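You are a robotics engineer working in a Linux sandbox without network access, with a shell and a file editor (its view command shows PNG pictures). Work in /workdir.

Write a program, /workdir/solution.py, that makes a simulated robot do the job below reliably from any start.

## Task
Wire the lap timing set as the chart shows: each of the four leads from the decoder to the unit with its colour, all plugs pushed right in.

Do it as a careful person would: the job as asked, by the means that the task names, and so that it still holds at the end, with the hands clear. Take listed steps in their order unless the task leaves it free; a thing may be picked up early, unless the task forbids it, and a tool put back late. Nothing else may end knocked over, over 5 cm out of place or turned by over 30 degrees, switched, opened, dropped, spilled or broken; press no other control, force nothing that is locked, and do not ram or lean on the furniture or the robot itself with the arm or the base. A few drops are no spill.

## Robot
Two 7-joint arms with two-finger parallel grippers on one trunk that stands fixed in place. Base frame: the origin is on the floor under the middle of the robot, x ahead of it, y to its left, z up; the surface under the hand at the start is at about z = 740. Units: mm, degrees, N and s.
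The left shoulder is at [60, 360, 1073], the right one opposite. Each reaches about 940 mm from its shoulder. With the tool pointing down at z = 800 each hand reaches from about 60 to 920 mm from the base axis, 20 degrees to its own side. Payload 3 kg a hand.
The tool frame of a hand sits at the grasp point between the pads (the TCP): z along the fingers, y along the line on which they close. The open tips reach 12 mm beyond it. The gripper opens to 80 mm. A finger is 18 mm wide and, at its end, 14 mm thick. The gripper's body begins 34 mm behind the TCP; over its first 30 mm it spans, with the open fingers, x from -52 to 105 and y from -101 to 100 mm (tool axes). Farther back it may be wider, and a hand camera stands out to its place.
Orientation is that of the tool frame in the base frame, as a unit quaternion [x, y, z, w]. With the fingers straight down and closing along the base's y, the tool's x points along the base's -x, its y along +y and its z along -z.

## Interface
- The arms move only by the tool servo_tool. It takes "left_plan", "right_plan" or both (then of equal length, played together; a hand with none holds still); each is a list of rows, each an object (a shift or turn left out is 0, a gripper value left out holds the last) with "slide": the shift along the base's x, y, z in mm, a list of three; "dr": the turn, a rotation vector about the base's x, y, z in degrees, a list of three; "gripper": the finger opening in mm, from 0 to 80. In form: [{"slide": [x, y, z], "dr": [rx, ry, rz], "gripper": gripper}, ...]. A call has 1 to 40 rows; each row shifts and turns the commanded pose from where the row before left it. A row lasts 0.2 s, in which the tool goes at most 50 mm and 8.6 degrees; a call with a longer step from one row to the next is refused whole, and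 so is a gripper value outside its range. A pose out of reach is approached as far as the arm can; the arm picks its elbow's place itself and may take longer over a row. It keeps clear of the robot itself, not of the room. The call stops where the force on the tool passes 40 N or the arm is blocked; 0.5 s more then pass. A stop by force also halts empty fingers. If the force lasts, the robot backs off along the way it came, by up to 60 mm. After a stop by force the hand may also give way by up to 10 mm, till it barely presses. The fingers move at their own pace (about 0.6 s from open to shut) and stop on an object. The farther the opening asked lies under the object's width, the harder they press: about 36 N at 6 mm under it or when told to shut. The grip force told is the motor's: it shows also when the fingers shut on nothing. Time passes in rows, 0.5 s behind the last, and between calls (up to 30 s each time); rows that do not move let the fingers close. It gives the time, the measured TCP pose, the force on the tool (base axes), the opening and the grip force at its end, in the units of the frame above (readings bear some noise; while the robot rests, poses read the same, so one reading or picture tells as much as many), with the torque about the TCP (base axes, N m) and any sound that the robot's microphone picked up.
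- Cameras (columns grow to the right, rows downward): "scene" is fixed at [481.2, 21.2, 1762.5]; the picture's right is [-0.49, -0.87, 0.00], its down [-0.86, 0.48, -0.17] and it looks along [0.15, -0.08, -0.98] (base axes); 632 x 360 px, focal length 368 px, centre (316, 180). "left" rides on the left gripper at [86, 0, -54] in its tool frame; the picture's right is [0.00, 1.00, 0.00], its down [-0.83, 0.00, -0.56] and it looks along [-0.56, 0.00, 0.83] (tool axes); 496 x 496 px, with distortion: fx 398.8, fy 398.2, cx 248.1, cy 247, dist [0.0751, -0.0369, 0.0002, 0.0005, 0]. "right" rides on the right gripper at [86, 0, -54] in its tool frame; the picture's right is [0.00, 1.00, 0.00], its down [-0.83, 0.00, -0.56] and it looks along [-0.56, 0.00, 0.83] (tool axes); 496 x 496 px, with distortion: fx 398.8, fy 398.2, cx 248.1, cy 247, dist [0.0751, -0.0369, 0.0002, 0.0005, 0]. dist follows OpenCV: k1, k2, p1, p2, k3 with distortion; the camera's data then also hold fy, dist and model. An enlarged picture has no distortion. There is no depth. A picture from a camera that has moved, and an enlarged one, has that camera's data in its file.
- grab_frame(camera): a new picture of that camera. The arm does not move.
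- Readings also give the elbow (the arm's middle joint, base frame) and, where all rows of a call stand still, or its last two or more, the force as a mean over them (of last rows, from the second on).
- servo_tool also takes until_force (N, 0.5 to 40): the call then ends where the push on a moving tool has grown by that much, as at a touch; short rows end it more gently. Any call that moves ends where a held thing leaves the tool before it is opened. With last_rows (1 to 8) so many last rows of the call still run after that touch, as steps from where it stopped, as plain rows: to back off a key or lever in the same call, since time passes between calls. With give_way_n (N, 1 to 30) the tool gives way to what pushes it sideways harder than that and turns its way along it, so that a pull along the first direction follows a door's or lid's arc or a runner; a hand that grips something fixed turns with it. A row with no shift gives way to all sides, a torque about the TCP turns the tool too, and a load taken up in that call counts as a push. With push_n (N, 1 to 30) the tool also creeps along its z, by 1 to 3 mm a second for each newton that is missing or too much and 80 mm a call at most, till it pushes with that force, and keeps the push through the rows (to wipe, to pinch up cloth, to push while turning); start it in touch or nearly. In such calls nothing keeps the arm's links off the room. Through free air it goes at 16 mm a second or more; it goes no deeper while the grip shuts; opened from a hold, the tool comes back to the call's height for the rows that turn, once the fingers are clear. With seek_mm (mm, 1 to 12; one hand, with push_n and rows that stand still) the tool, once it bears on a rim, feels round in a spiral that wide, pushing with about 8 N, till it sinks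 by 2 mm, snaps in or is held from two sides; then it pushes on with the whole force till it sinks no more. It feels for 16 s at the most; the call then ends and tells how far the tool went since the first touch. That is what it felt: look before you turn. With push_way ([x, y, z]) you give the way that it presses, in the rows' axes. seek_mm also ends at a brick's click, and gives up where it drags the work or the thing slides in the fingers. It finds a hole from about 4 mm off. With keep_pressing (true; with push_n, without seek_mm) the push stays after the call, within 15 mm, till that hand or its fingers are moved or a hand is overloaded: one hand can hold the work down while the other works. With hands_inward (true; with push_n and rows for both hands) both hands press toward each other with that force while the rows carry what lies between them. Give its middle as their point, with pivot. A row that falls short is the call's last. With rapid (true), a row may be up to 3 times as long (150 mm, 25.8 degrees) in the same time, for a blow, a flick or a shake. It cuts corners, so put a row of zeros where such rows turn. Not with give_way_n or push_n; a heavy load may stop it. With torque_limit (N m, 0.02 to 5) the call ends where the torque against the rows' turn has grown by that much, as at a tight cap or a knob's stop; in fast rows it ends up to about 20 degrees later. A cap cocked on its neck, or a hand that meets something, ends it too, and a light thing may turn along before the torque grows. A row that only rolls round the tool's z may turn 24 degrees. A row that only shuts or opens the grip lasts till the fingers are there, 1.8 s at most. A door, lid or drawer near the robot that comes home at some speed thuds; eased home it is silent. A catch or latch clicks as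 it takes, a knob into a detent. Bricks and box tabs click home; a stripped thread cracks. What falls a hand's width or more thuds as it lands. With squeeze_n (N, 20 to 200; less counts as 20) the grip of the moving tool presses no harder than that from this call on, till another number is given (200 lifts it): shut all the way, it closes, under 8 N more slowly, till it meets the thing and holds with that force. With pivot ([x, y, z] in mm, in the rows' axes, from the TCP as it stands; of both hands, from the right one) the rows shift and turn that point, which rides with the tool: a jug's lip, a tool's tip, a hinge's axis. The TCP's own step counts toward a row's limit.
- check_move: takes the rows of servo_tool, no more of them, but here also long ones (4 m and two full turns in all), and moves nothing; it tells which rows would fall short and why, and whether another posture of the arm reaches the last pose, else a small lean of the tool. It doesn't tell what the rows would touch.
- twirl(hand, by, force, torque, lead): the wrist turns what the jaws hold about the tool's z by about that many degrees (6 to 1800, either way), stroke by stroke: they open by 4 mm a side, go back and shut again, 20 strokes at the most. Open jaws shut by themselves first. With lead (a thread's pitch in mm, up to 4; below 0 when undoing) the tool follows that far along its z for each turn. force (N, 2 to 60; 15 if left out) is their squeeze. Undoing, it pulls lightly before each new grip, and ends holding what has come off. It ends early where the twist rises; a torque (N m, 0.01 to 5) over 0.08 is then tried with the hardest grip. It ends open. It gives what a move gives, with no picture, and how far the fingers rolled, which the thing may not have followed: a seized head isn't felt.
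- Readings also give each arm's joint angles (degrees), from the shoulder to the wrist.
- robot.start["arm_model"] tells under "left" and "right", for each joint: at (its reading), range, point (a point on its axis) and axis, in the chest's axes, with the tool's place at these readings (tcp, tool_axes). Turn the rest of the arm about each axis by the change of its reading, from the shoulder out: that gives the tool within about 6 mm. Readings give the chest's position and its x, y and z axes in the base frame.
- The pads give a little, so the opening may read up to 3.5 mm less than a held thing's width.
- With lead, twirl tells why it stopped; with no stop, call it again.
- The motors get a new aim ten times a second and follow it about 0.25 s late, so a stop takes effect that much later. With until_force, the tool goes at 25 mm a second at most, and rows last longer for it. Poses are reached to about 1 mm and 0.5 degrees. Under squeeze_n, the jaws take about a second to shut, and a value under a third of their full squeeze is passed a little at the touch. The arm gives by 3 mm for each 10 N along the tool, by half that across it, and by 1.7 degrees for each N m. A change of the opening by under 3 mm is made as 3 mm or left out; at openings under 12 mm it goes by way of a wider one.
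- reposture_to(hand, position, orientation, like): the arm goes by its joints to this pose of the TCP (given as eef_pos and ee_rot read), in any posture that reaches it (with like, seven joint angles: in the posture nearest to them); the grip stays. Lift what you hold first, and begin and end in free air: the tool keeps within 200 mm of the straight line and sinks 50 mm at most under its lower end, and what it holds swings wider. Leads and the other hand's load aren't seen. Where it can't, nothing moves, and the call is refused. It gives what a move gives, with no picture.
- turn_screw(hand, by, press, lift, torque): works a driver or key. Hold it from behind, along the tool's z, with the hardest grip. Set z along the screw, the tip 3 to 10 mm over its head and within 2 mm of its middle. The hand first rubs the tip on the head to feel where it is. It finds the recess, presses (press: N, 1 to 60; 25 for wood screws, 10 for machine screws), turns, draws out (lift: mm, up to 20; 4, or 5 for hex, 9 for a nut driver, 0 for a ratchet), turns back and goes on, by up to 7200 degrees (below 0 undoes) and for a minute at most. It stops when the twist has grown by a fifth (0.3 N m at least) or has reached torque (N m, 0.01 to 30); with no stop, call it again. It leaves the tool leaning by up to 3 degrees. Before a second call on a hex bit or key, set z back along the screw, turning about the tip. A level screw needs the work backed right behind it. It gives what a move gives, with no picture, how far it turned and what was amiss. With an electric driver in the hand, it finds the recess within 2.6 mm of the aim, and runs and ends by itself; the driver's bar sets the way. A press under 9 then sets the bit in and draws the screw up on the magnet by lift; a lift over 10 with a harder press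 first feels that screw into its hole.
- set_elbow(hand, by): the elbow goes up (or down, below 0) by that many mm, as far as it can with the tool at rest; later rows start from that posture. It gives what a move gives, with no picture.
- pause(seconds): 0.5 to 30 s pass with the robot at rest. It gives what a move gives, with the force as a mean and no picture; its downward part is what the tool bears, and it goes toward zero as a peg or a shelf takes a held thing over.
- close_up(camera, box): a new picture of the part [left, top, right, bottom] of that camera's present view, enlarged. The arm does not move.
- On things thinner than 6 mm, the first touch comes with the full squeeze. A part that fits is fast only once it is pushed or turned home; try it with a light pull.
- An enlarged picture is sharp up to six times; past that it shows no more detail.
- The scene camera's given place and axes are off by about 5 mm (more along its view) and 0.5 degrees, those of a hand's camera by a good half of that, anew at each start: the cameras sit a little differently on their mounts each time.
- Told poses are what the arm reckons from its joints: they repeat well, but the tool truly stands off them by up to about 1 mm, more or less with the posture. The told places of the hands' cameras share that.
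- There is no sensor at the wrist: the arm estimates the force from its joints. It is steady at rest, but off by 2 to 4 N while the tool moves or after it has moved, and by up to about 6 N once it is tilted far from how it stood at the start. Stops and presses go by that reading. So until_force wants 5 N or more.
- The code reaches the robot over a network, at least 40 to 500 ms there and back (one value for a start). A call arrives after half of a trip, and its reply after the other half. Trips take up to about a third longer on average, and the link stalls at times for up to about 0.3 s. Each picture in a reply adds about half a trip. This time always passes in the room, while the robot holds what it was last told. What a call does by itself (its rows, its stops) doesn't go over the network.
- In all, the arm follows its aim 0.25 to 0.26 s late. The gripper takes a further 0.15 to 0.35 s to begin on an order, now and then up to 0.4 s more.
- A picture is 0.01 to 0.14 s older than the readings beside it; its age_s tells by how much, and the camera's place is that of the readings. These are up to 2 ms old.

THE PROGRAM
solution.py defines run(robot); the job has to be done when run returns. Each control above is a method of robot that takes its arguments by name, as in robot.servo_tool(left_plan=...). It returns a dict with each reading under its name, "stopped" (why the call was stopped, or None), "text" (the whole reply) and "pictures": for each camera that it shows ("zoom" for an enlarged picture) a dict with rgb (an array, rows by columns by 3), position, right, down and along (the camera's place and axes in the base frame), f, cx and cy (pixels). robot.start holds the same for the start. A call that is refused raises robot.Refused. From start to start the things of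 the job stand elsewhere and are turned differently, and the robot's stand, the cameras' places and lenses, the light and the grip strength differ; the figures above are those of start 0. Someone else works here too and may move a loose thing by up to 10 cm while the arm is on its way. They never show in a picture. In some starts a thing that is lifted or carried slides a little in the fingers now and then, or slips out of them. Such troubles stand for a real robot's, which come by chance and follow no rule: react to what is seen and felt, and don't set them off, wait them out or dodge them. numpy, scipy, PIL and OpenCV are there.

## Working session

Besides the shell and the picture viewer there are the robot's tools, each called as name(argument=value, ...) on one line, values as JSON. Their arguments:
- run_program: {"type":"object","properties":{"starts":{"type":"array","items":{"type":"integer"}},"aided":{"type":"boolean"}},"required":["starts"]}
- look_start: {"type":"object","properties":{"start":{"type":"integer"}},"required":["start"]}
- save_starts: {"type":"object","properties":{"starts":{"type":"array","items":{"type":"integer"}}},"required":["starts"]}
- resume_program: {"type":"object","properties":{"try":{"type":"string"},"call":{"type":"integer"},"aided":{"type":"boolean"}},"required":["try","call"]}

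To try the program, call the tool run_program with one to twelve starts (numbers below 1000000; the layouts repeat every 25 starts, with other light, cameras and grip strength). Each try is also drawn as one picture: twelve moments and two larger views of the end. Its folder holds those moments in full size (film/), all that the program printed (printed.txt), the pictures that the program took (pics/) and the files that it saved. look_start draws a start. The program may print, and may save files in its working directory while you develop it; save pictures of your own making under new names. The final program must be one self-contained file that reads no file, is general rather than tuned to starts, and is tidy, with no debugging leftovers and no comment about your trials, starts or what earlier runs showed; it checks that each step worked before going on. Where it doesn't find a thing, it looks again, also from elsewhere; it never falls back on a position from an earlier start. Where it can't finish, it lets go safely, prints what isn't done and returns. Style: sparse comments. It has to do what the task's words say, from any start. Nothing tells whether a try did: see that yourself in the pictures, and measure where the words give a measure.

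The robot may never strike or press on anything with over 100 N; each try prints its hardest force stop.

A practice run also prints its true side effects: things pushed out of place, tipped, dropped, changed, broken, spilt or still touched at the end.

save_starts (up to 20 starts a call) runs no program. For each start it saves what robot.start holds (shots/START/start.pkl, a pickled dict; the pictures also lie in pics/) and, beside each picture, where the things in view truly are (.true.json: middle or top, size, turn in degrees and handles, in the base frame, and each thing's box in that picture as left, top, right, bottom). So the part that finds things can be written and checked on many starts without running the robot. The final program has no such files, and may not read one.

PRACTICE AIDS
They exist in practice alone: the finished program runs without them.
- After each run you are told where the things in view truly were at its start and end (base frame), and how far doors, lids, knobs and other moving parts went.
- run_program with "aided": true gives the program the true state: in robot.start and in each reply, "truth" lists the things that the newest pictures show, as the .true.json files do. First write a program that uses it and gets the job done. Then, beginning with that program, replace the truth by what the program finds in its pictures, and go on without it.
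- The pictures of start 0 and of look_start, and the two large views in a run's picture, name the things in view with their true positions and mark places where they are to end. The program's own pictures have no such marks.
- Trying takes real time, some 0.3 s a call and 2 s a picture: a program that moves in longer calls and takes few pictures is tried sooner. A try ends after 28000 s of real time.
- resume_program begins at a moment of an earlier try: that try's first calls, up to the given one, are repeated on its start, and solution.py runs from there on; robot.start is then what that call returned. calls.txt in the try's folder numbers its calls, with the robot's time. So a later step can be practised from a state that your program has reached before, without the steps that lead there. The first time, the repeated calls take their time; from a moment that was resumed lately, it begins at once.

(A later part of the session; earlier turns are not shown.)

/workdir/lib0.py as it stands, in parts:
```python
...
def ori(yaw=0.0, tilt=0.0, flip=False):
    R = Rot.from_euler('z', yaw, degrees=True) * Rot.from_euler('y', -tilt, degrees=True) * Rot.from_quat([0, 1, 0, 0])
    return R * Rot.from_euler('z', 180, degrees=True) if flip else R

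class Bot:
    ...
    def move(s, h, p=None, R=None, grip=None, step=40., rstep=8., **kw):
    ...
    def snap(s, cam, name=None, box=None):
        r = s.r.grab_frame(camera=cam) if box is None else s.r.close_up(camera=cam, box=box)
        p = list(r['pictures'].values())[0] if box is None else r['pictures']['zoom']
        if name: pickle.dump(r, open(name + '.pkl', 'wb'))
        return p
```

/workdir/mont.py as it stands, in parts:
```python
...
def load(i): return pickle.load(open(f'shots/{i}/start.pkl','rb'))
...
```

run_program(starts=[0], aided=true)

```text
start 0: the program ran to its end; ended at 14 s after 14 calls; force stops 0; side effects: none; picture: runs/004_start0/film.png
truly, at the start (base frame, mm): red lead middle [557.0, -21.0, 743.0]; red plug middle [674.0, -39.0, 746.0], turned -116.0 degrees; red plug middle [644.0, -102.0, 746.0], turned -116.0 degrees; yellow lead middle [475.0, 211.0, 744.0]; yellow plug middle [589.0, 251.0, 746.0], turned -88.0 degrees; yellow plug middle [592.0, 181.0, 747.0], turned -88.0 degrees; blue lead middle [581.0, 167.0, 743.0]; blue plug middle [700.0, 152.0, 746.0], turned -114.0 degrees; blue plug middle [672.0, 89.0, 746.0], turned -114.0 degrees; green lead middle [595.0, -323.0, 743.0]; green plug middle [696.0, -262.0, 746.0], turned -76.0 degrees; green plug middle [713.0, -329.0, 746.0], turned -76.0 degrees; wiring chart middle [950.0, -5.0, 926.0], turned -90.0 degrees
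truly, at the end (base frame, mm): red lead middle [557.0, -21.0, 743.0]; red plug middle [674.0, -39.0, 746.0], turned -116.0 degrees; red plug middle [644.0, -102.0, 746.0], turned -116.0 degrees; yellow lead middle [475.0, 211.0, 744.0]; blue lead middle [581.0, 167.0, 743.0]; blue plug middle [700.0, 152.0, 746.0], turned -114.0 degrees; blue plug middle [672.0, 89.0, 746.0], turned -114.0 degrees; green lead middle [595.0, -323.0, 743.0]; green plug middle [696.0, -262.0, 746.0], turned -76.0 degrees; wiring chart middle [950.0, -5.0, 926.0], turned -90.0 degrees
left t 1.9 at [639.9 129.2 899.8] err [-0.1 -0.8 -0.2] [0.1 0.2 0. ] F [0.4, -0.6, 1.8] gap 80.1 None []
time: 1.9
left_eef_pos: [639.9, 129.2, 899.8]
left_ee_rot: [0.0, 1.0, 0.001, -0.002]
left_wrist_force: [0.4, -0.6, 1.8]
left_torque: [0.04, 0.1, -0.05]
left_finger_gap: 80.1
left_gripper_force: 0.0
left_joint angles: [14.1, 25.5, 8.0, 110.4, -4.9, 44.7, 25.0]
left_elbow: [260.0, 297.9, 1323.0]
right_eef_pos: [657.6, -231.0, 1007.2]
right_ee_rot: [0.0, 1.0, 0.0, 0.0]
right_wrist_force: [-0.2, -0.6, 0.2]
right_torque: [0.1, 0.0, -0.08]
right_finger_gap: 80.1
right_gripper_force: 0.0
right_joint angles: [7.7, 14.4, 4.8, 109.4, -1.4, 56.3, 13.1]
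right_elbow: [216.0, -332.1, 1359.1]
left joints allow a turn about the tool's z of: [260.0, -130.0]
chest position: [-0.1, -0.1, 1073.0]
chest axes: [[1.0, 0.0, 0.0002], [0.0, 1.0, 0.0001], [-0.0002, -0.0001, 1.0]]
right t 4.2 at [ 600.  -300.1  999.7] err [ 0.  -0.1 -0.3] [ 0.1 -0.1  0.1] F [-0.2, -0.5, -0.9] gap 80.1 None []
left t 6.0 at [7.197e+02 4.000e-01 8.410e+02] err [-0.3  0.4  1. ] [ 0.   0.1 -0.3] F [-0.2, -1.1, 0.7] gap 80.1 None []
left t 8.8 at [719.9 159.4 839.6] err [-0.1 -0.6 -0.4] [-0.1  0.1 -0. ] F [1.7, -2.3, 2.0] gap 80.1 None []
left t 11.0 at [ 640.3  130.6 1000.2] err [0.3 0.6 0.2] [ 0.5 -0.3  0.2] F [1.8, 0.2, 1.3] gap 80.1 None []
right t 13.1 at [ 720.4 -200.2  840.7] err [ 0.4 -0.2  0.7] [ 0.   0.2 -0.2] F [-0.8, -0.2, -1.8] gap 80.1 None []
taken
dict_keys(['stopped', 'text', 'taken', 'truth', 'pictures'])
```

```bash
cd /workdir; ls -R runs/004_start0; cat runs/004_start0/calls.txt | cut -c1-200; cat > m.py <<'E'
import sys, cv2, numpy as np
out=sys.argv[1]; ncol=int(sys.argv[2]); S=int(sys.argv[3])
ims=[cv2.imread(f) for f in sys.argv[4:]]
T=[]
for f,m in zip(sys.argv[4:],ims):
    k=S/max(m.shape[:2]); m=cv2.resize(m,None,fx=k,fy=k,interpolation=cv2.INTER_CUBIC if k>1 else cv2.INTER_AREA)
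    c=np.zeros((S,S,3),np.uint8); c[:m.shape[0],:m.shape[1]]=m[:S,:S]
    cv2.putText(c,f.split('/')[-1],(3,14),0,0.45,(255,0,255),1); T.append(c)
while len(T)%ncol: T.append(T[0]*0)
cv2.imwrite(out,np.vstack([np.hstack(T[i:i+ncol]) for i in range(0,len(T),ncol)]))
E
python3 m.py v/a.png 3 620 $(ls runs/004_start0/pics/*.png | grep -v 000_ | head -6)
```

```text
runs/004_start0:
a0.pkl
a1.pkl
a2.pkl
a3.pkl
a4.pkl
a5.pkl
a6.pkl
calls.txt
film
film.png
pics
printed.txt
solution.py

runs/004_start0/film:
00_0s.png
01_0s.png
02_6s.png
03_6s.png
04_6s.png
05_7s.png
06_7s.png
07_13s.png
08_13s.png
09_13s.png
10_14s.png
11_14s.png

runs/004_start0/pics:
000_left.json
000_left.png
000_right.json
000_right.png
000_scene.json
000_scene.png
002_left.json
002_left.png
003_zoom.json
003_zoom.png
007_left.json
007_left.png
008_zoom.json
008_zoom.png
009_scene.json
009_scene.png
011_left.json
011_left.png
015_right.json
015_right.png
016_right.json
016_right.png
1 1.9 s servo_tool
2 2.2 s grab_frame
3 2.7 s close_up
4 4.2 s servo_tool
5 6.0 s servo_tool
6 6.3 s grab_frame
7 6.7 s close_up
8 7.1 s grab_frame
9 8.8 s servo_tool
10 9.1 s grab_frame
11 11.0 s servo_tool
12 13.1 s servo_tool
13 13.3 s grab_frame
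14 13.8 s grab_frame
```

View /workdir/v/a.png

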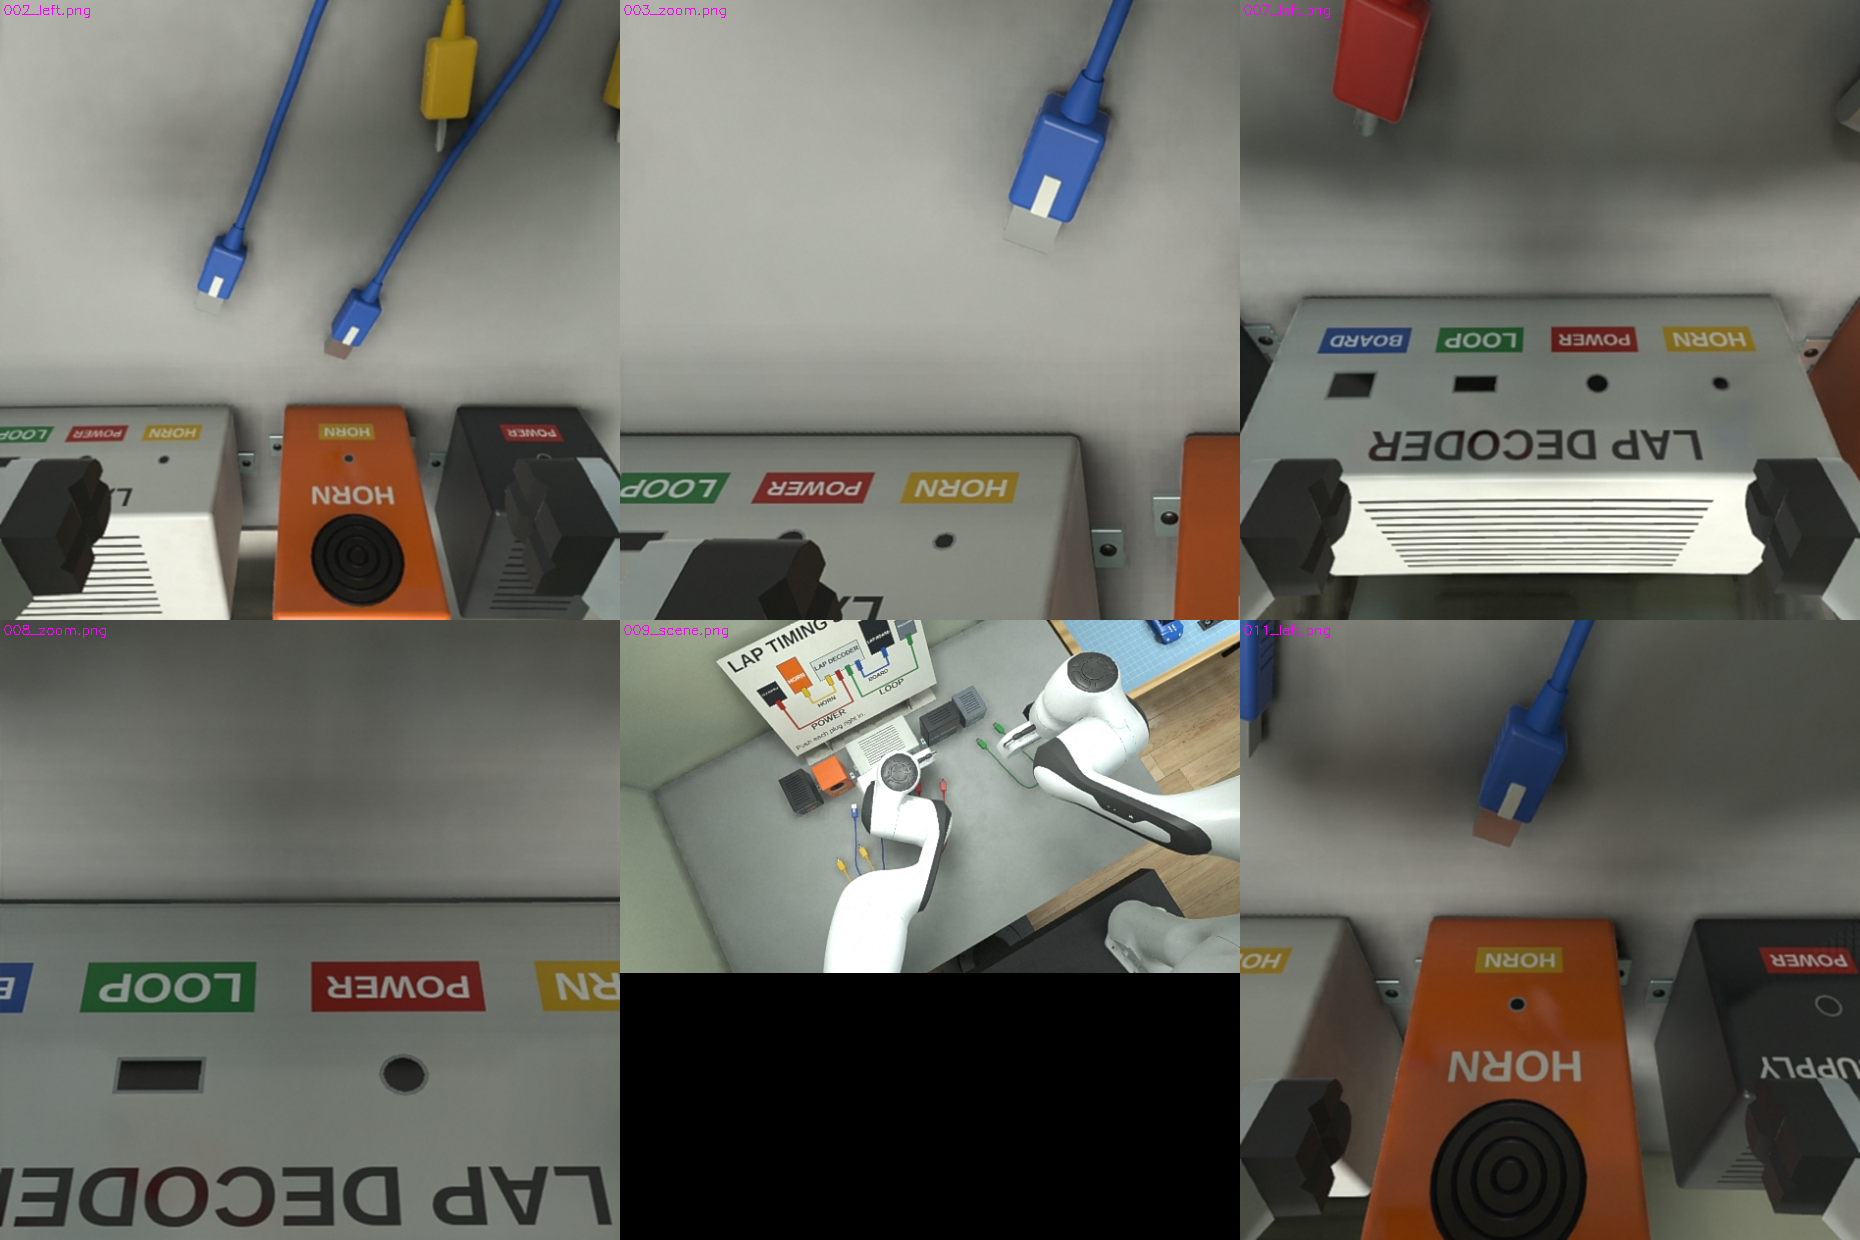

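```bash
cd /workdir; cat > geo.py <<'E'
import pickle, numpy as np, cv2, json
def ld(f):
    r=pickle.load(open(f,'rb')); P=r['pictures']; return P['zoom'] if 'zoom' in P else list(P.values())[0]
def ldp(f):
    p=json.load(open(f.replace('.png','.json'))); p={k:(np.array(v,float) if isinstance(v,list) else v) for k,v in p.items()}
    p['rgb']=cv2.imread(f)[...,::-1].copy(); return p
def proj(p,X):
    X=np.asarray(X,float); d=X-p['position']
    z=d@p['along']; x=d@p['right']/z; y=d@p['down']/z
    if 'dist' in p:
        k1,k2,p1,p2,k3=p['dist']; r2=x*x+y*y; r2c=np.minimum(r2,1.2); g=1+k1*r2c+k2*r2c**2
        x,y=x*g+2*p1*x*y+p2*(r2+2*x*x), y*g+p1*(r2+2*y*y)+2*p2*x*y
    return np.stack([p['f']*x+p['cx'],p.get('fy',p['f'])*y+p['cy']],-1)
def ray(p,uv):
    uv=np.asarray(uv,float).reshape(-1,1,2)
    K=np.array([[p['f'],0,p['cx']],[0,p.get('fy',p['f']),p['cy']],[0,0,1]])
    n=cv2.undistortPoints(uv,K,np.array(p.get('dist',np.zeros(5)),float))[:,0]
    return n[:,:1]*p['right']+n[:,1:]*p['down']+p['along']
def hit(p,uv,ax,val):
    d=ray(p,uv); return p['position']+d*((val-p['position'][ax])/d[:,ax])[:,None]
def rect(p,o,u,v,w,h,s):
    a,b=np.meshgrid(np.arange(int(w*s))/s,np.arange(int(h*s))/s)
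    X=np.array(o,float)+a[...,None]*np.array(u)+b[...,None]*np.array(v)
    uv=proj(p,X).astype(np.float32)
    return cv2.remap(p['rgb'],uv[...,0],uv[...,1],cv2.INTER_CUBIC)
E
cat > t.py <<'E'
from geo import *
D='runs/004_start0/'
for n in range(7):
    p=ld(D+f'a{n}.pkl'); print(n,{k:(v if k!='rgb' else v.shape) for k,v in p.items()})
p=ld(D+'a2.pkl'); print(hit(p,[[55,237],[248,237],[424,237]],2,740))
p=ld(D+'a0.pkl'); print(hit(p,[[10,325],[180,325],[230,325],[320,325],[370,326],[460,326]],2,740))
p=ld(D+'a5.pkl'); print(hit(p,[[10,238],[156,238],[296,240],[370,240]],2,740))
E
python3 t.py
```

```text
0 {'position': array([553.6, 129.9, 954.1]), 'right': array([-4.0e-04,  1.0e+00, -1.1e-03]), 'down': array([0.8271, 0.0009, 0.562 ]), 'along': array([ 5.620e-01, -8.000e-04, -8.271e-01]), 'f': 398.8, 'cx': 248.1, 'cy': 247.0, 'fy': 398.2, 'dist': array([ 0.0751, -0.0369,  0.0002,  0.0005,  0.    ]), 'model': 'radial', 'age_s': 0.112, 'rgb': (496, 496, 3)}
1 {'position': array([553.6, 130. , 954.2]), 'right': array([-6.0e-04,  1.0e+00, -1.6e-03]), 'down': array([0.8268, 0.0014, 0.5624]), 'along': array([ 0.5624, -0.001 , -0.8268]), 'f': 802.4, 'cx': 492.2, 'cy': 194.6, 'age_s': 0.128, 'rgb': (496, 496, 3)}
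2 {'position': array([622.4,   0.9, 871.1]), 'right': array([ 0.0059,  1.    , -0.0027]), 'down': array([ 0.6534, -0.0018,  0.7569]), 'along': array([ 0.7569, -0.0062, -0.6534]), 'f': 398.8, 'cx': 248.1, 'cy': 247.0, 'fy': 398.2, 'dist': array([ 0.0751, -0.0369,  0.0002,  0.0005,  0.    ]), 'model': 'radial', 'age_s': 0.125, 'rgb': (496, 496, 3)}
3 {'position': array([622.5,   1.1, 871. ]), 'right': array([ 0.0058,  1.    , -0.0027]), 'down': array([ 0.6533, -0.0018,  0.757 ]), 'along': array([ 0.757 , -0.0061, -0.6533]), 'f': 801.9, 'cx': 248.2, 'cy': 246.0, 'age_s': 0.134, 'rgb': (496, 496, 3)}
4 {'position': array([ 481.2,   21.2, 1762.5]), 'right': array([-0.4879, -0.8729,  0.    ]), 'down': array([-0.8596,  0.4804, -0.1739]), 'along': array([ 0.1518, -0.0848, -0.9848]), 'f': 367.5, 'cx': 316.0, 'cy': 180.0, 'age_s': 0.11, 'rgb': (360, 632, 3)}
5 {'position': array([622.6, 160.2, 869.7]), 'right': array([-3.0e-04,  1.0e+00, -1.2e-03]), 'down': array([0.6535, 0.0011, 0.7569]), 'along': array([ 7.569e-01, -5.000e-04, -6.535e-01]), 'f': 398.8, 'cx': 248.1, 'cy': 247.0, 'fy': 398.2, 'dist': array([ 0.0751, -0.0369,  0.0002,  0.0005,  0.    ]), 'model': 'radial', 'age_s': 0.112, 'rgb': (496, 496, 3)}
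6 {'position': array([ 622.8, -200.5,  870.3]), 'right': array([ 0.0024,  1.    , -0.0019]), 'down': array([ 6.535e-01, -1.000e-04,  7.569e-01]), 'along': array([ 0.7569, -0.0031, -0.6535]), 'f': 398.8, 'cx': 248.1, 'cy': 247.0, 'fy': 398.2, 'dist': array([ 0.0751, -0.0369,  0.0002,  0.0005,  0.    ]), 'model': 'radial', 'age_s': 0.125, 'rgb': (496, 496, 3)}
[[ 7.66594193e+02 -9.35710911e+01  7.40000000e+02]
 [ 7.66774318e+02 -3.48957964e-01  7.40000000e+02]
 [ 7.67107186e+02  8.44258516e+01  7.40000000e+02]]
[[768.22411602 -44.23433969 740.        ]
 [769.47418929  78.98032706 740.        ]
 [769.56378124 116.20117482 740.        ]
 [769.27043124 183.19307818 740.        ]
 [769.90790036 220.10570263 740.        ]
 [768.93566486 284.8695543  740.        ]]
[[766.43112448  46.77938638 740.        ]
 [766.22621749 115.56878389 740.        ]
 [767.55673449 183.42741659 740.        ]
 [767.52271333 219.11111375 740.        ]]
```

```bash
cd /workdir; cat > t.py <<'E'
from geo import *
D='runs/004_start0/'
out=[]
for n,y0 in ((2,110),(5,300),(6,-100)):
    p=ld(D+f'a{n}.pkl')
    im=rect(p,[770,y0,850],[0,-1,0],[0,0,-1],220,115,5)
    for y in range(0,220,10):
        cv2.line(im,(y*5,0),(y*5,8),(255,0,255)); 
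        if y%20==0: cv2.putText(im,str(y0-y),(y*5,22),0,0.45,(255,0,255))
    for z in range(0,115,10):
        cv2.line(im,(0,z*5),(8,z*5),(255,0,255)); cv2.putText(im,str(850-z),(10,z*5+5),0,0.45,(255,0,255))
    out.append(im)
cv2.imwrite('v/a.png',np.vstack(out)[...,::-1])
E
python3 t.py
```

```text
(no output)
```

View /workdir/v/a.png

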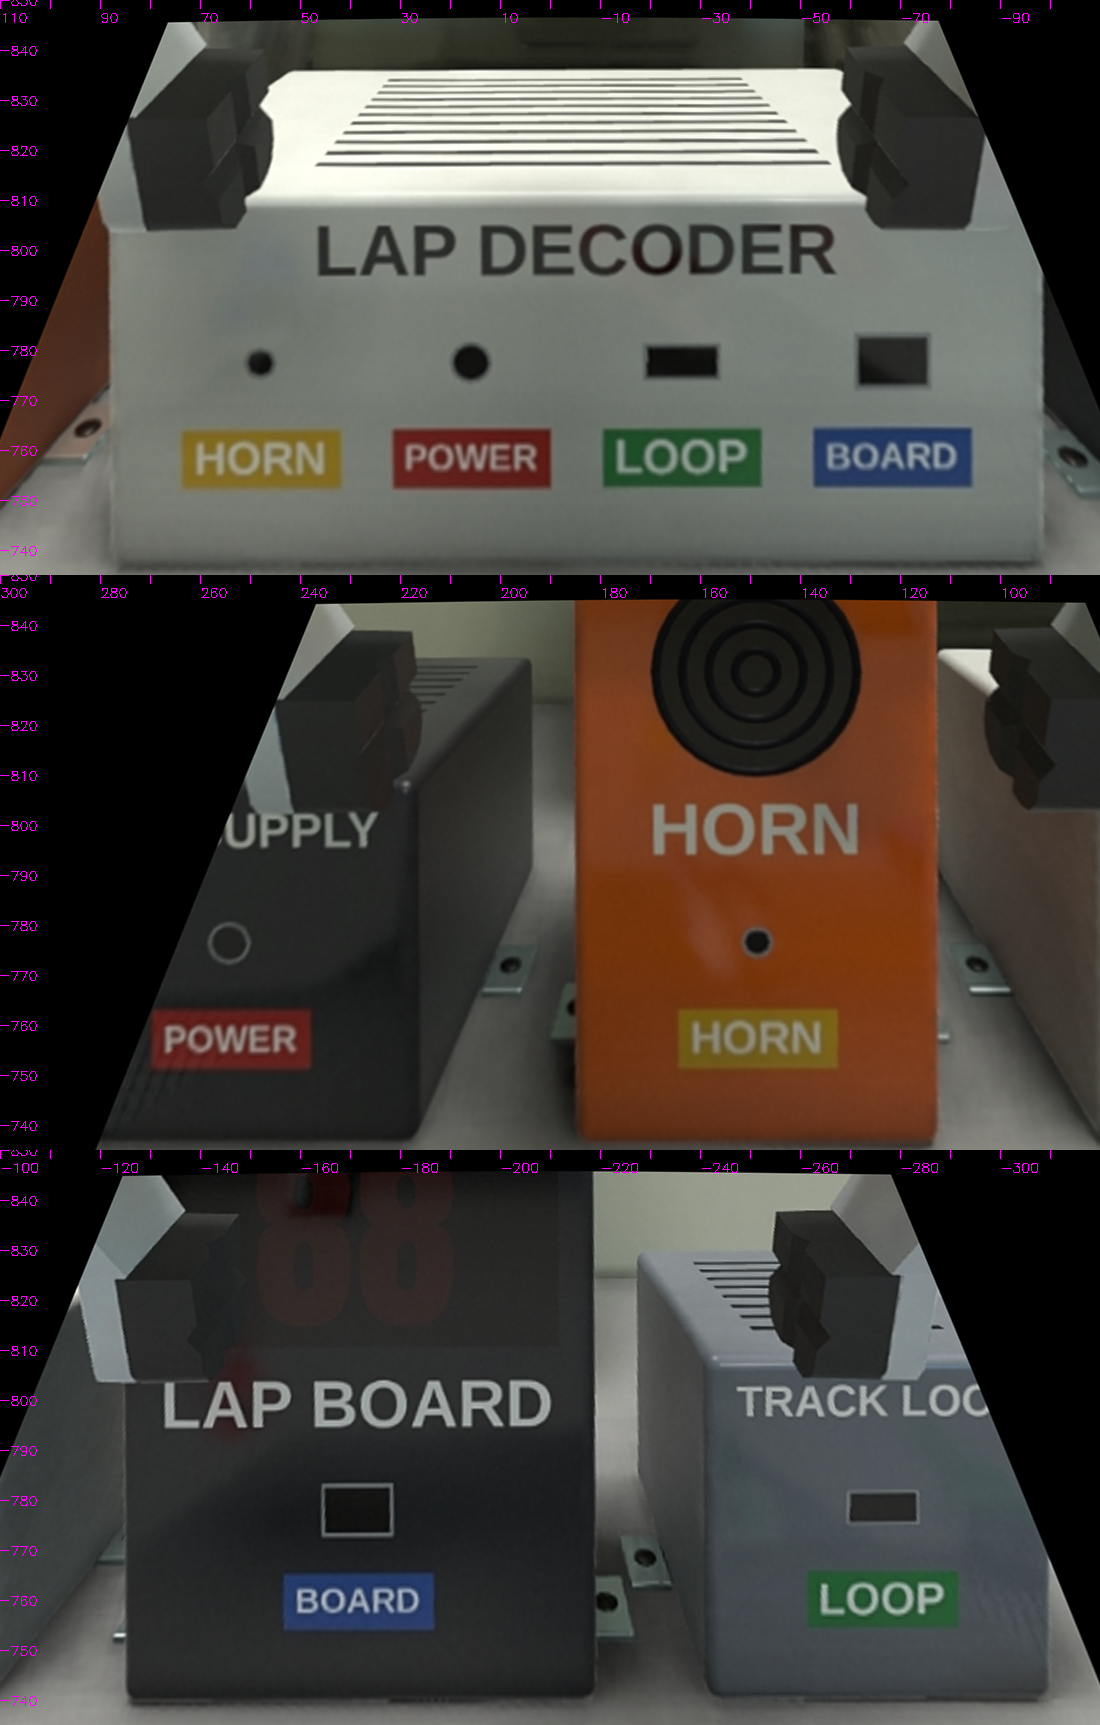

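View /workdir/runs/004_start0/film.png

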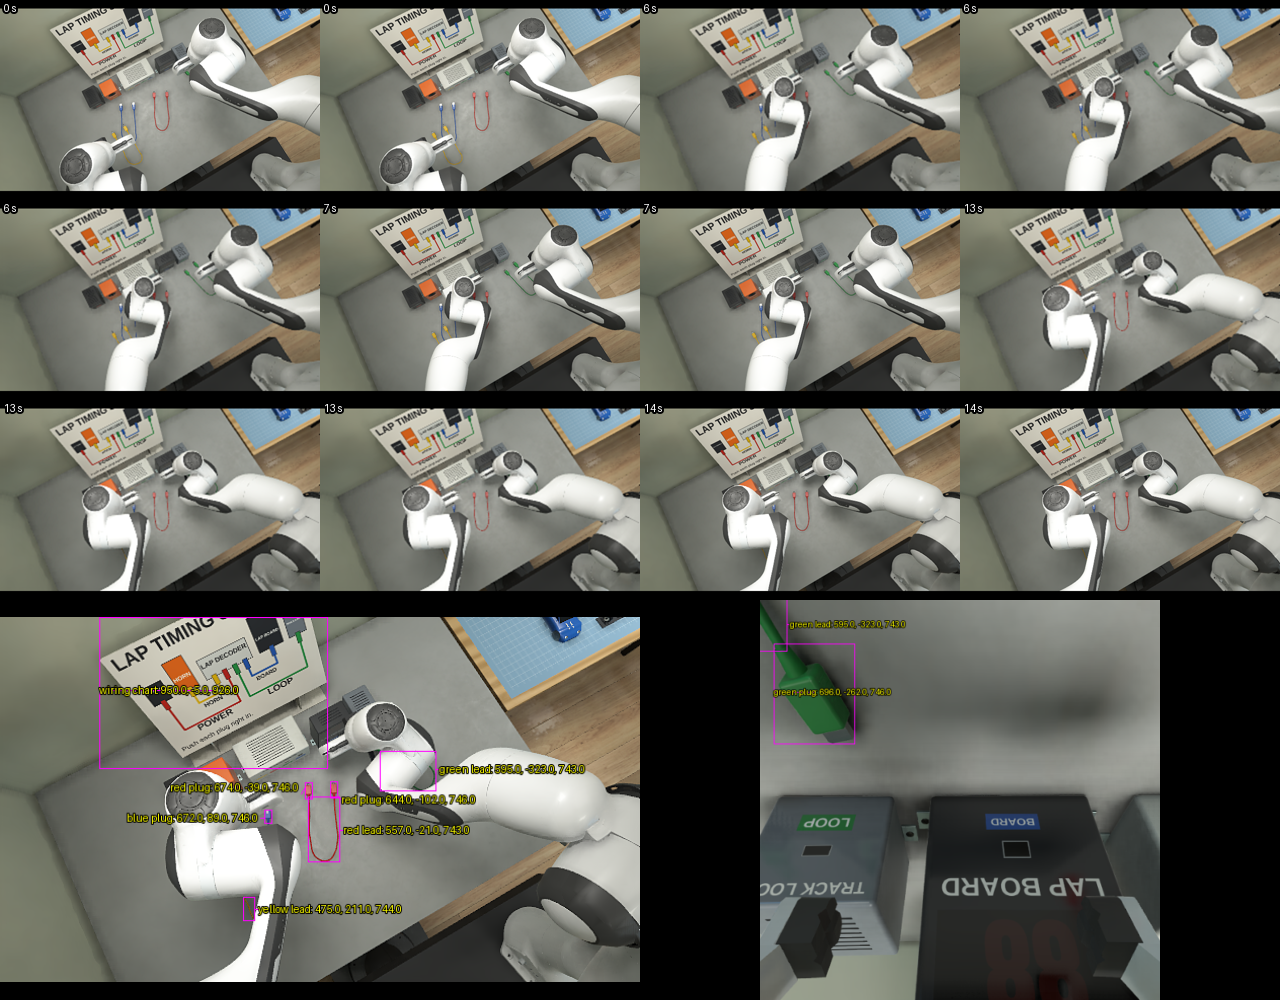

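```bash
cd /workdir; cat lib0.py > solution.py; cat >> solution.py <<'E'

def proj(p, X):
    d = np.asarray(X, float) - p['position']; z = d @ p['along']
    return np.array([p['f'] * (d @ p['right']) / z + p['cx'], p['f'] * (d @ p['down']) / z + p['cy']])

def run(robot):
    b = Bot(robot)
    sc = robot.start['pictures']['scene']
    b.move('right', [560, -380, 960], ori(), grip=16)
    u = proj(sc, [540, -380, 1020])
    b.snap('scene', 'a0', [int(u[0] - 120), max(0, int(u[1] - 110)), int(u[0] + 120), int(u[1] + 110)])
    u = proj(sc, [560, -380, 970])
    b.snap('scene', 'a1', [int(u[0] - 50), max(0, int(u[1] - 50)), int(u[0] + 50), int(u[1] + 50)])
    b.snap('right', 'a2')
    b.move('right', [560, -380, 960], ori(90), grip=16)
    b.snap('scene', 'a3', [int(u[0] - 50), max(0, int(u[1] - 50)), int(u[0] + 50), int(u[1] + 50)])
    u = proj(sc, [560, -380, 1020])
    b.snap('scene', 'a4', [int(u[0] - 120), max(0, int(u[1] - 110)), int(u[0] + 120), int(u[1] + 110)])
    b.move('right', [560, -380, 1060], ori(0), grip=80)
    T = [t for t in robot.start['truth'] if 'plug' in t['name']] if isinstance(robot.start['truth'], list) else robot.start['truth']
    print(robot.start['truth'])
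    for h, c, y in (('right', (634, -199), 0), ('right', (707, -25), 9), ('left', (683, 66), -28), ('left', (683, 206), -17)):
        if h == 'left' and c[1] == 66: b.move('right', [560, -380, 1060], ori(0))
        b.move(h, [c[0] + 0, c[1], 850], ori(y, -12))
        p = b.snap(h, 'b%d' % c[1])
        u = proj(p, [c[0], c[1], 746])
        b.snap(h, 'c%d' % c[1], [int(u[0] - 70), max(0, int(u[1] - 70)), int(u[0] + 70), int(u[1] + 70)])
E
```

```text
(no output)
```

run_program(starts=[9], aided=true)

```text
start 9: the program ran to its end; ended at 22 s after 21 calls; force stops 0; side effects: none; picture: runs/005_start9/film.png
truly, at the start (base frame, mm): red lead middle [600.0, -78.0, 743.0]; red plug middle [707.0, -25.0, 746.0], turned -81.0 degrees; red plug middle [718.0, -95.0, 746.0], turned -81.0 degrees; yellow lead middle [583.0, 273.0, 743.0]; yellow plug middle [704.0, 273.0, 746.0], turned -107.0 degrees; yellow plug middle [683.0, 206.0, 746.0], turned -107.0 degrees; blue lead middle [597.0, 150.0, 743.0]; blue plug middle [715.0, 127.0, 746.0], turned -118.0 degrees; blue plug middle [683.0, 66.0, 746.0], turned -118.0 degrees; green lead middle [521.0, -234.0, 743.0]; green plug middle [634.0, -199.0, 746.0], turned -90.0 degrees; green plug middle [635.0, -269.0, 746.0], turned -90.0 degrees; wiring chart middle [950.0, -5.0, 926.0], turned -90.0 degrees
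truly, at the end (base frame, mm): red lead middle [600.0, -78.0, 743.0]; red plug middle [707.0, -25.0, 746.0], turned -81.0 degrees; red plug middle [718.0, -95.0, 746.0], turned -81.0 degrees; yellow lead middle [583.0, 273.0, 743.0]; yellow plug middle [704.0, 273.0, 746.0], turned -107.0 degrees; yellow plug middle [683.0, 206.0, 746.0], turned -107.0 degrees; blue lead middle [597.0, 150.0, 743.0]; blue plug middle [715.0, 127.0, 746.0], turned -118.0 degrees; blue plug middle [683.0, 66.0, 746.0], turned -118.0 degrees; green lead middle [521.0, -234.0, 743.0]; green plug middle [634.0, -199.0, 746.0], turned -90.0 degrees; green plug middle [635.0, -269.0, 746.0], turned -90.0 degrees; wiring chart middle [950.0, -5.0, 926.0], turned -90.0 degrees
-78.0, 743.0], 'corners': [[527.0, -67.0, 742.0], [531.0, -108.0, 742.0], [698.0, -98.0, 746.0], [687.0, -29.0, 746.0]], 'top_z': 746.0}, {'name': 'red plug', 'centre': [707.0, -25.0, 746.0], 'size': [16.0, 13.0, 46.0], 'yaw': -81.0, 'tilt': 90, 'foot_top_z': [740.0, 753.0]}, {'name': 'red plug', 'centre': [718.0, -95.0, 746.0], 'size': [16.0, 13.0, 46.0], 'yaw': -81.0, 'tilt': 90, 'foot_top_z': [740.0, 753.0]}, {'name': 'yellow lead', 'centre': [583.0, 273.0, 743.0], 'corners': [[509.0, 267.0, 742.0], [661.0, 212.0, 746.0], [682.0, 279.0, 746.0], [531.0, 318.0, 742.0]], 'top_z': 746.0}, {'name': 'yellow plug', 'centre': [704.0, 273.0, 746.0], 'size': [16.0, 13.0, 50.0], 'yaw': -107.0, 'tilt': 90, 'foot_top_z': [740.0, 753.0]}, {'name': 'yellow plug', 'centre': [683.0, 206.0, 746.0], 'size': [16.0, 13.0, 50.0], 'yaw': -107.0, 'tilt': 90, 'foot_top_z': [740.0, 753.0]}, {'name': 'blue lead', 'centre': [597.0, 150.0, 743.0], 'corners': [[523.0, 158.0, 742.0], [663.0, 76.0, 746.0], [696.0, 138.0, 746.0], [550.0, 201.0, 742.0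]], 'top_z': 746.0}, {'name': 'blue plug', 'centre': [715.0, 127.0, 746.0], 'size': [16.0, 13.0, 49.0], 'yaw': -118.0, 'tilt': 90, 'foot_top_z': [740.0, 753.0]}, {'name': 'blue plug', 'centre': [683.0, 66.0, 746.0], 'size': [16.0, 13.0, 49.0], 'yaw': -118.0, 'tilt': 90, 'foot_top_z': [740.0, 753.0]}, {'name': 'green lead', 'centre': [521.0, -234.0, 743.0], 'corners': [[453.0, -208.0, 742.0], [458.0, -263.0, 742.0], [614.0, -269.0, 746.0], [614.0, -199.0, 746.0]], 'top_z': 746.0}, {'name': 'green plug', 'centre': [634.0, -199.0, 746.0], 'size': [16.0, 13.0, 45.0], 'yaw': -90.0, 'tilt': 90, 'foot_top_z': [740.0, 753.0]}, {'name': 'green plug', 'centre': [635.0, -269.0, 746.0], 'size': [16.0, 13.0, 45.0], 'yaw': -90.0, 'tilt': 90, 'foot_top_z': [740.0, 753.0]}, {'name': 'wiring chart', 'centre': [950.0, -5.0, 926.0], 'size': [420.0, 131.0, 372.0], 'yaw': -90.0, 'tilt': 0, 'foot_top_z': [740.0, 1112.0]}]
right t 11.4 at [ 634.1 -197.9  850.4] err [0.1 1.1 0.4] [ 0.2 -0.1 -0. ] F [1.2, -0.6, 0.5] gap 79.9 None []
right t 13.6 at [706.9 -25.5 850.2] err [-0.1 -0.5  0.2] [-0.4 -0.1 -0.1] F [0.7, 0.3, 0.7] gap 79.9 None []
right t 17.0 at [ 559.3 -379.8 1059.7] err [-0.7  0.2 -0.3] [ 0.7 -0.1  0.1] F [1.3, 0.3, -0.7] gap 79.9 None []
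left t 19.5 at [682.6  66.1 851.2] err [-0.4  0.1  1.2] [-0.1  0.3 -0. ] F [0.7, 1.5, -0.2] gap 79.9 None []
left t 21.5 at [682.8 205.1 849.5] err [-0.2 -0.9 -0.5] [ 0.1 -0.3  0.1] F [0.6, 0.6, -0.4] gap 79.9 None []
```

```bash
cd /workdir; ls runs/005_start9/pics/*.png; python3 m.py v/a.png 3 600 $(ls runs/005_start9/pics/*.png | grep -v 000_ | head -6);  python3 m.py v/b.png 4 480 $(ls runs/005_start9/pics/*.png | grep -v 000_ | tail -8)
```

```text
runs/005_start9/pics/000_left.png
runs/005_start9/pics/000_right.png
runs/005_start9/pics/000_scene.png
runs/005_start9/pics/002_zoom.png
runs/005_start9/pics/003_zoom.png
runs/005_start9/pics/004_right.png
runs/005_start9/pics/007_zoom.png
runs/005_start9/pics/008_zoom.png
runs/005_start9/pics/012_right.png
runs/005_start9/pics/013_zoom.png
runs/005_start9/pics/015_right.png
runs/005_start9/pics/016_zoom.png
runs/005_start9/pics/020_left.png
runs/005_start9/pics/021_zoom.png
runs/005_start9/pics/023_left.png
runs/005_start9/pics/024_zoom.png
```

View /workdir/v/a.png

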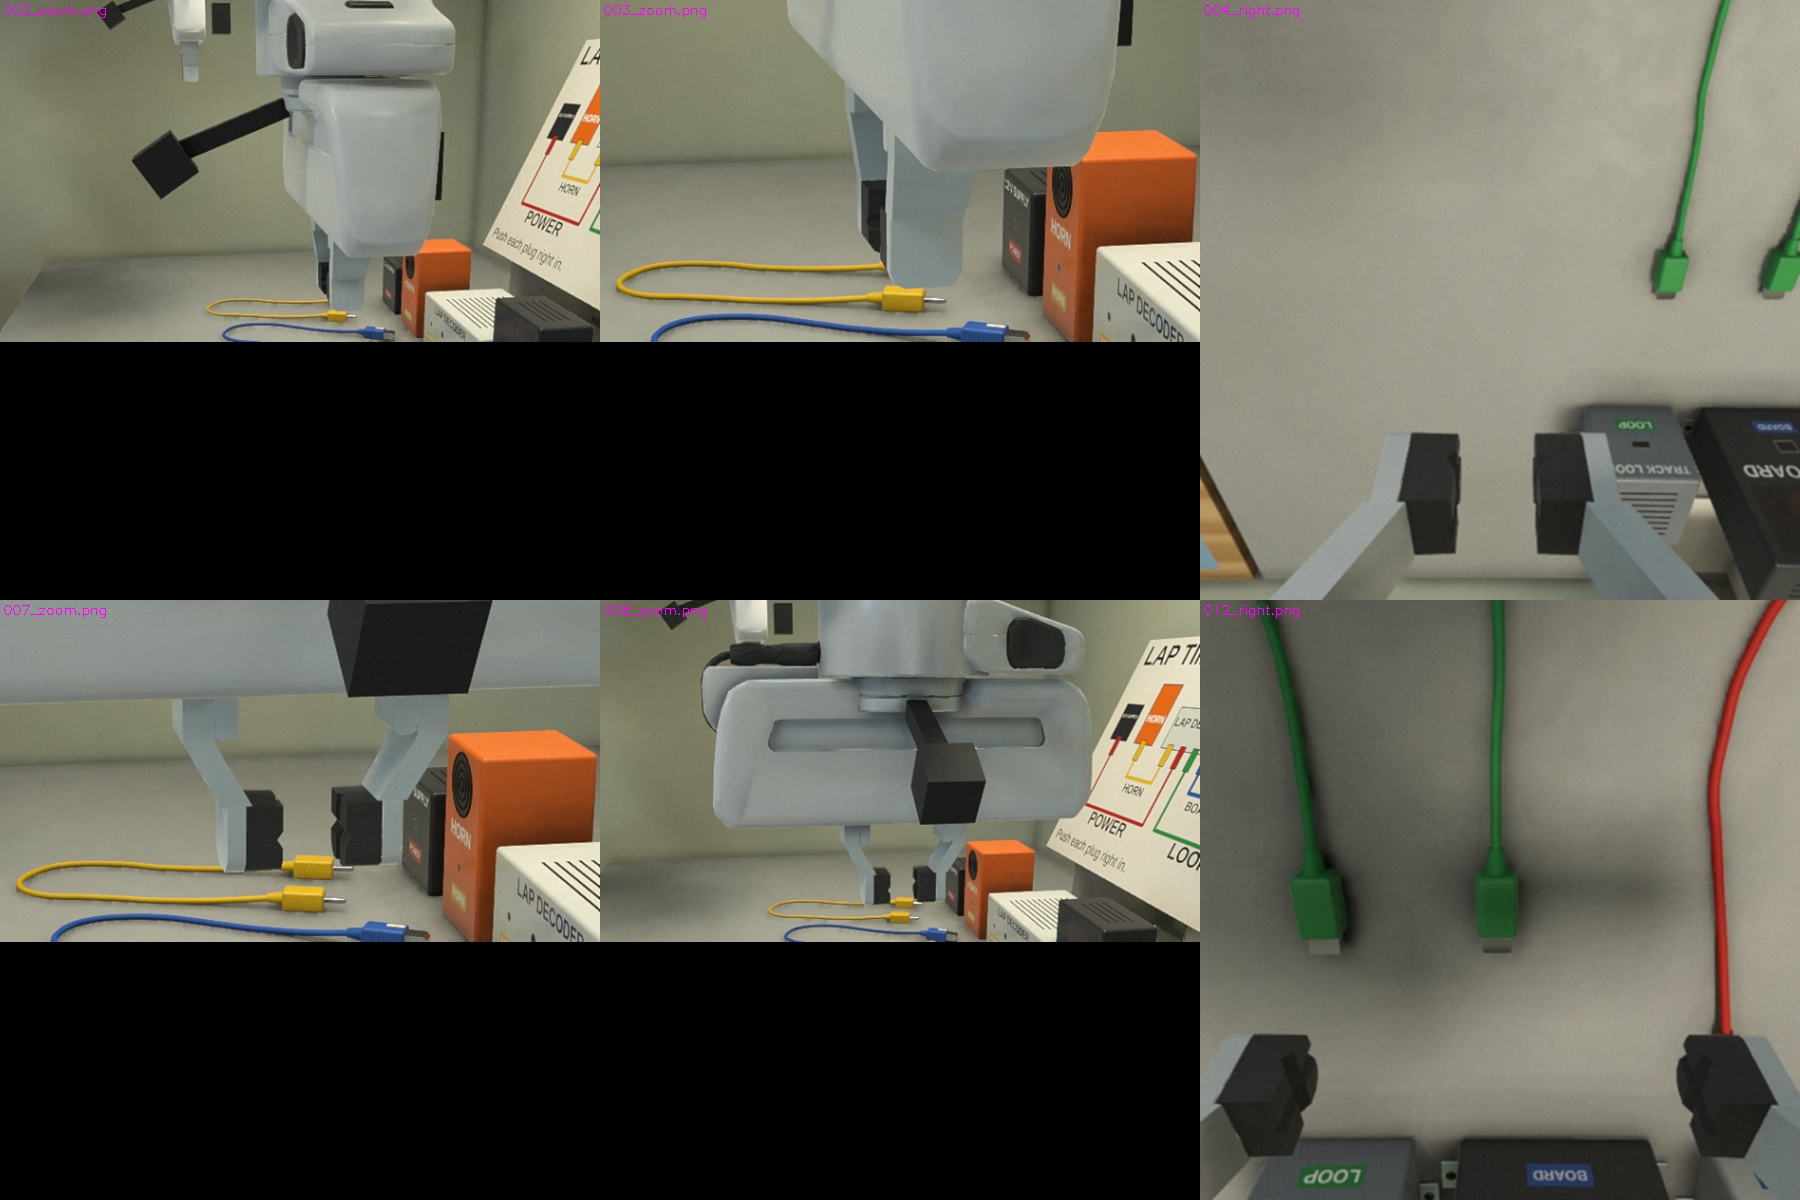

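View /workdir/v/b.png

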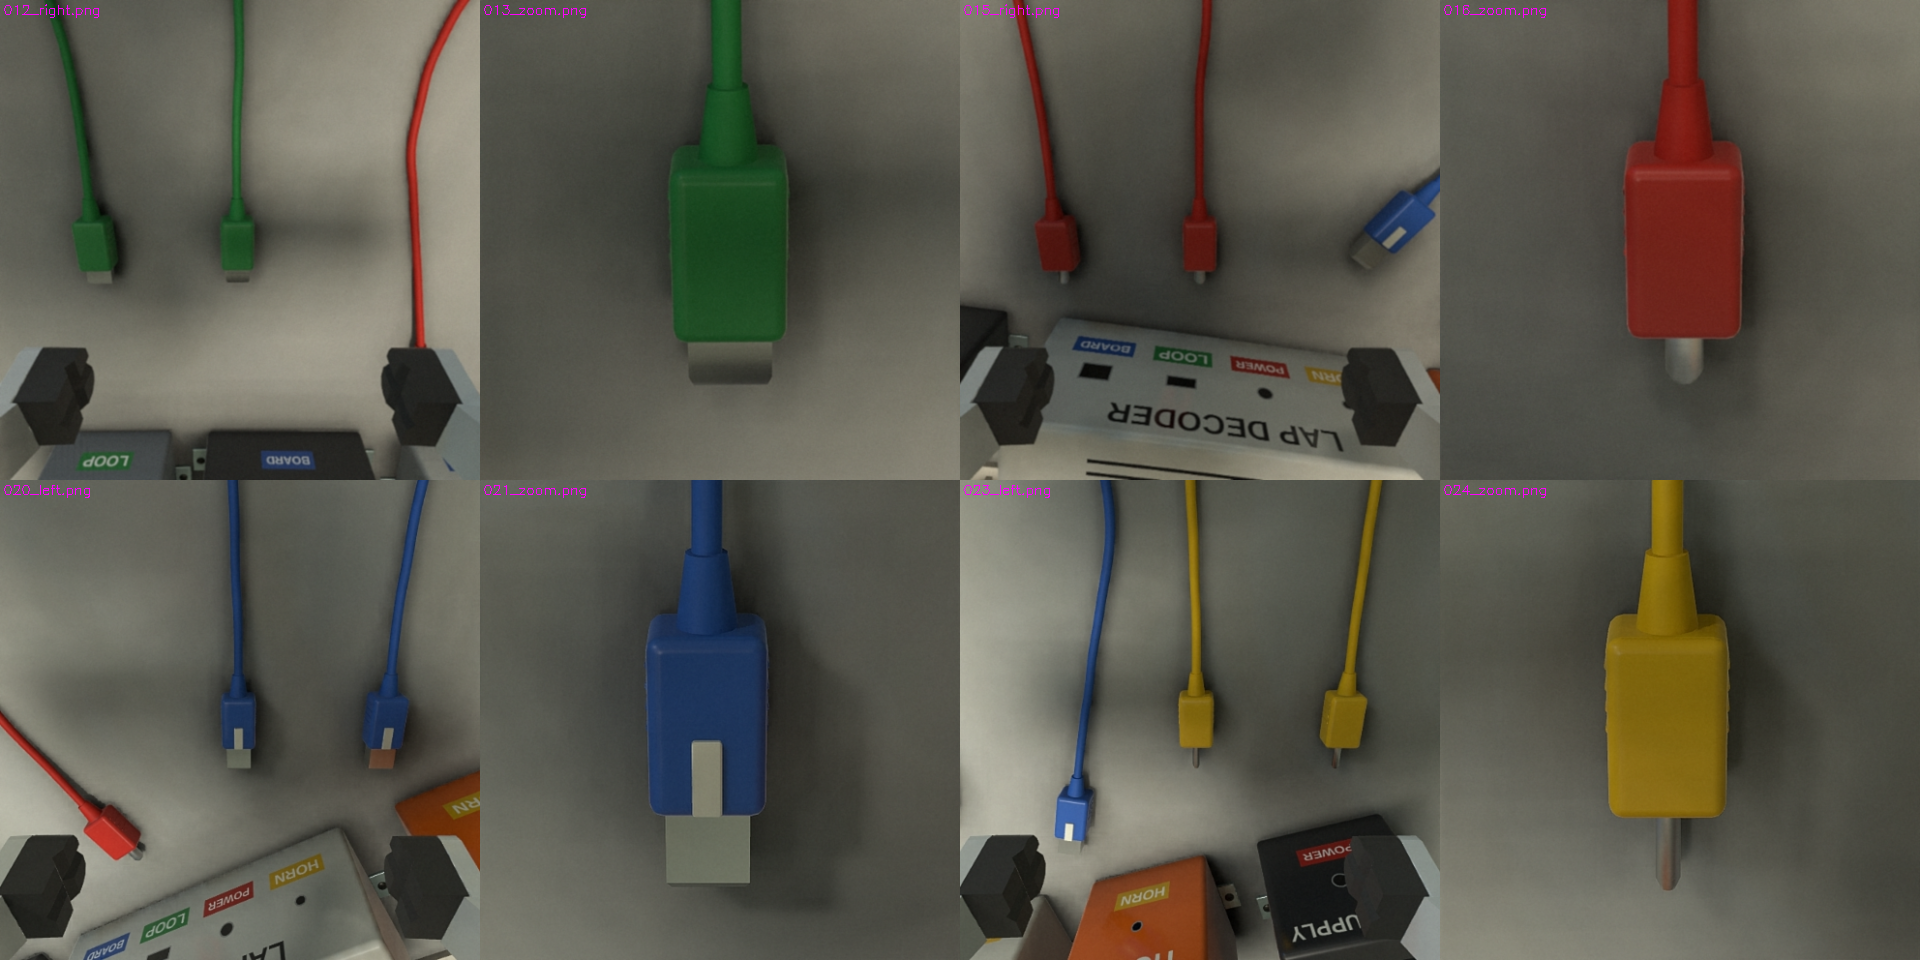

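```bash
cd /workdir; cat > t.py <<'E'
from geo import *
D='runs/005_start9/'
p=ld(D+'a0.pkl'); print({k:(v if k!='rgb' else v.shape) for k,v in p.items()})
out=[]
for y in (-380,-480):
  im=rect(p,[560-130,y,960+160],[1,0,0],[0,0,-1],220,190,4)
  for a in range(0,220,10):
    cv2.line(im,(a*4,0),(a*4,760),(255,0,255) if a==130 else (120,60,120)) if a%10==0 else 0
    if a%20==10: cv2.putText(im,str(130-a),(a*4,22),0,0.45,(255,255,0))
  for z in range(0,190,10):
    cv2.line(im,(0,z*4),(8 if z!=160 else 880,z*4),(255,0,255)); cv2.putText(im,str(z-160),(10,z*4+5),0,0.45,(255,255,0))
  out.append(im)
cv2.imwrite('v/a.png',np.hstack(out)[...,::-1])
E
python3 t.py; grep -a "^right" runs/005_start9/printed.txt | head -3
```

```text
{'position': array([ 474. , -794.7, 1074.4]), 'right': array([ 0.9869, -0.1613,  0.    ]), 'down': array([-0.0432, -0.2646, -0.9634]), 'along': array([ 0.1554,  0.9508, -0.2681]), 'f': 813.0, 'cx': 320.9, 'cy': 295.9, 'age_s': 0.032, 'rgb': (360, 632, 3)}
right t 1.6 at [ 559.7 -380.1  960.2] err [-0.3 -0.1  0.2] [ 0.2 -0.2  0.2] F [1.7, 0.5, -0.1] gap 16.0 None []
right t 5.5 at [ 560.  -379.8  960.2] err [0.  0.2 0.2] [-0.2 -0.1 -0.1] F [0.9, 0.3, 0.0] gap 16.0 None []
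right t 9.1 at [ 560.6 -380.4 1059.9] err [ 0.6 -0.4 -0.1] [-0.3  0.1 -0.1] F [0.1, 0.5, -0.3] gap 79.9 None []
```

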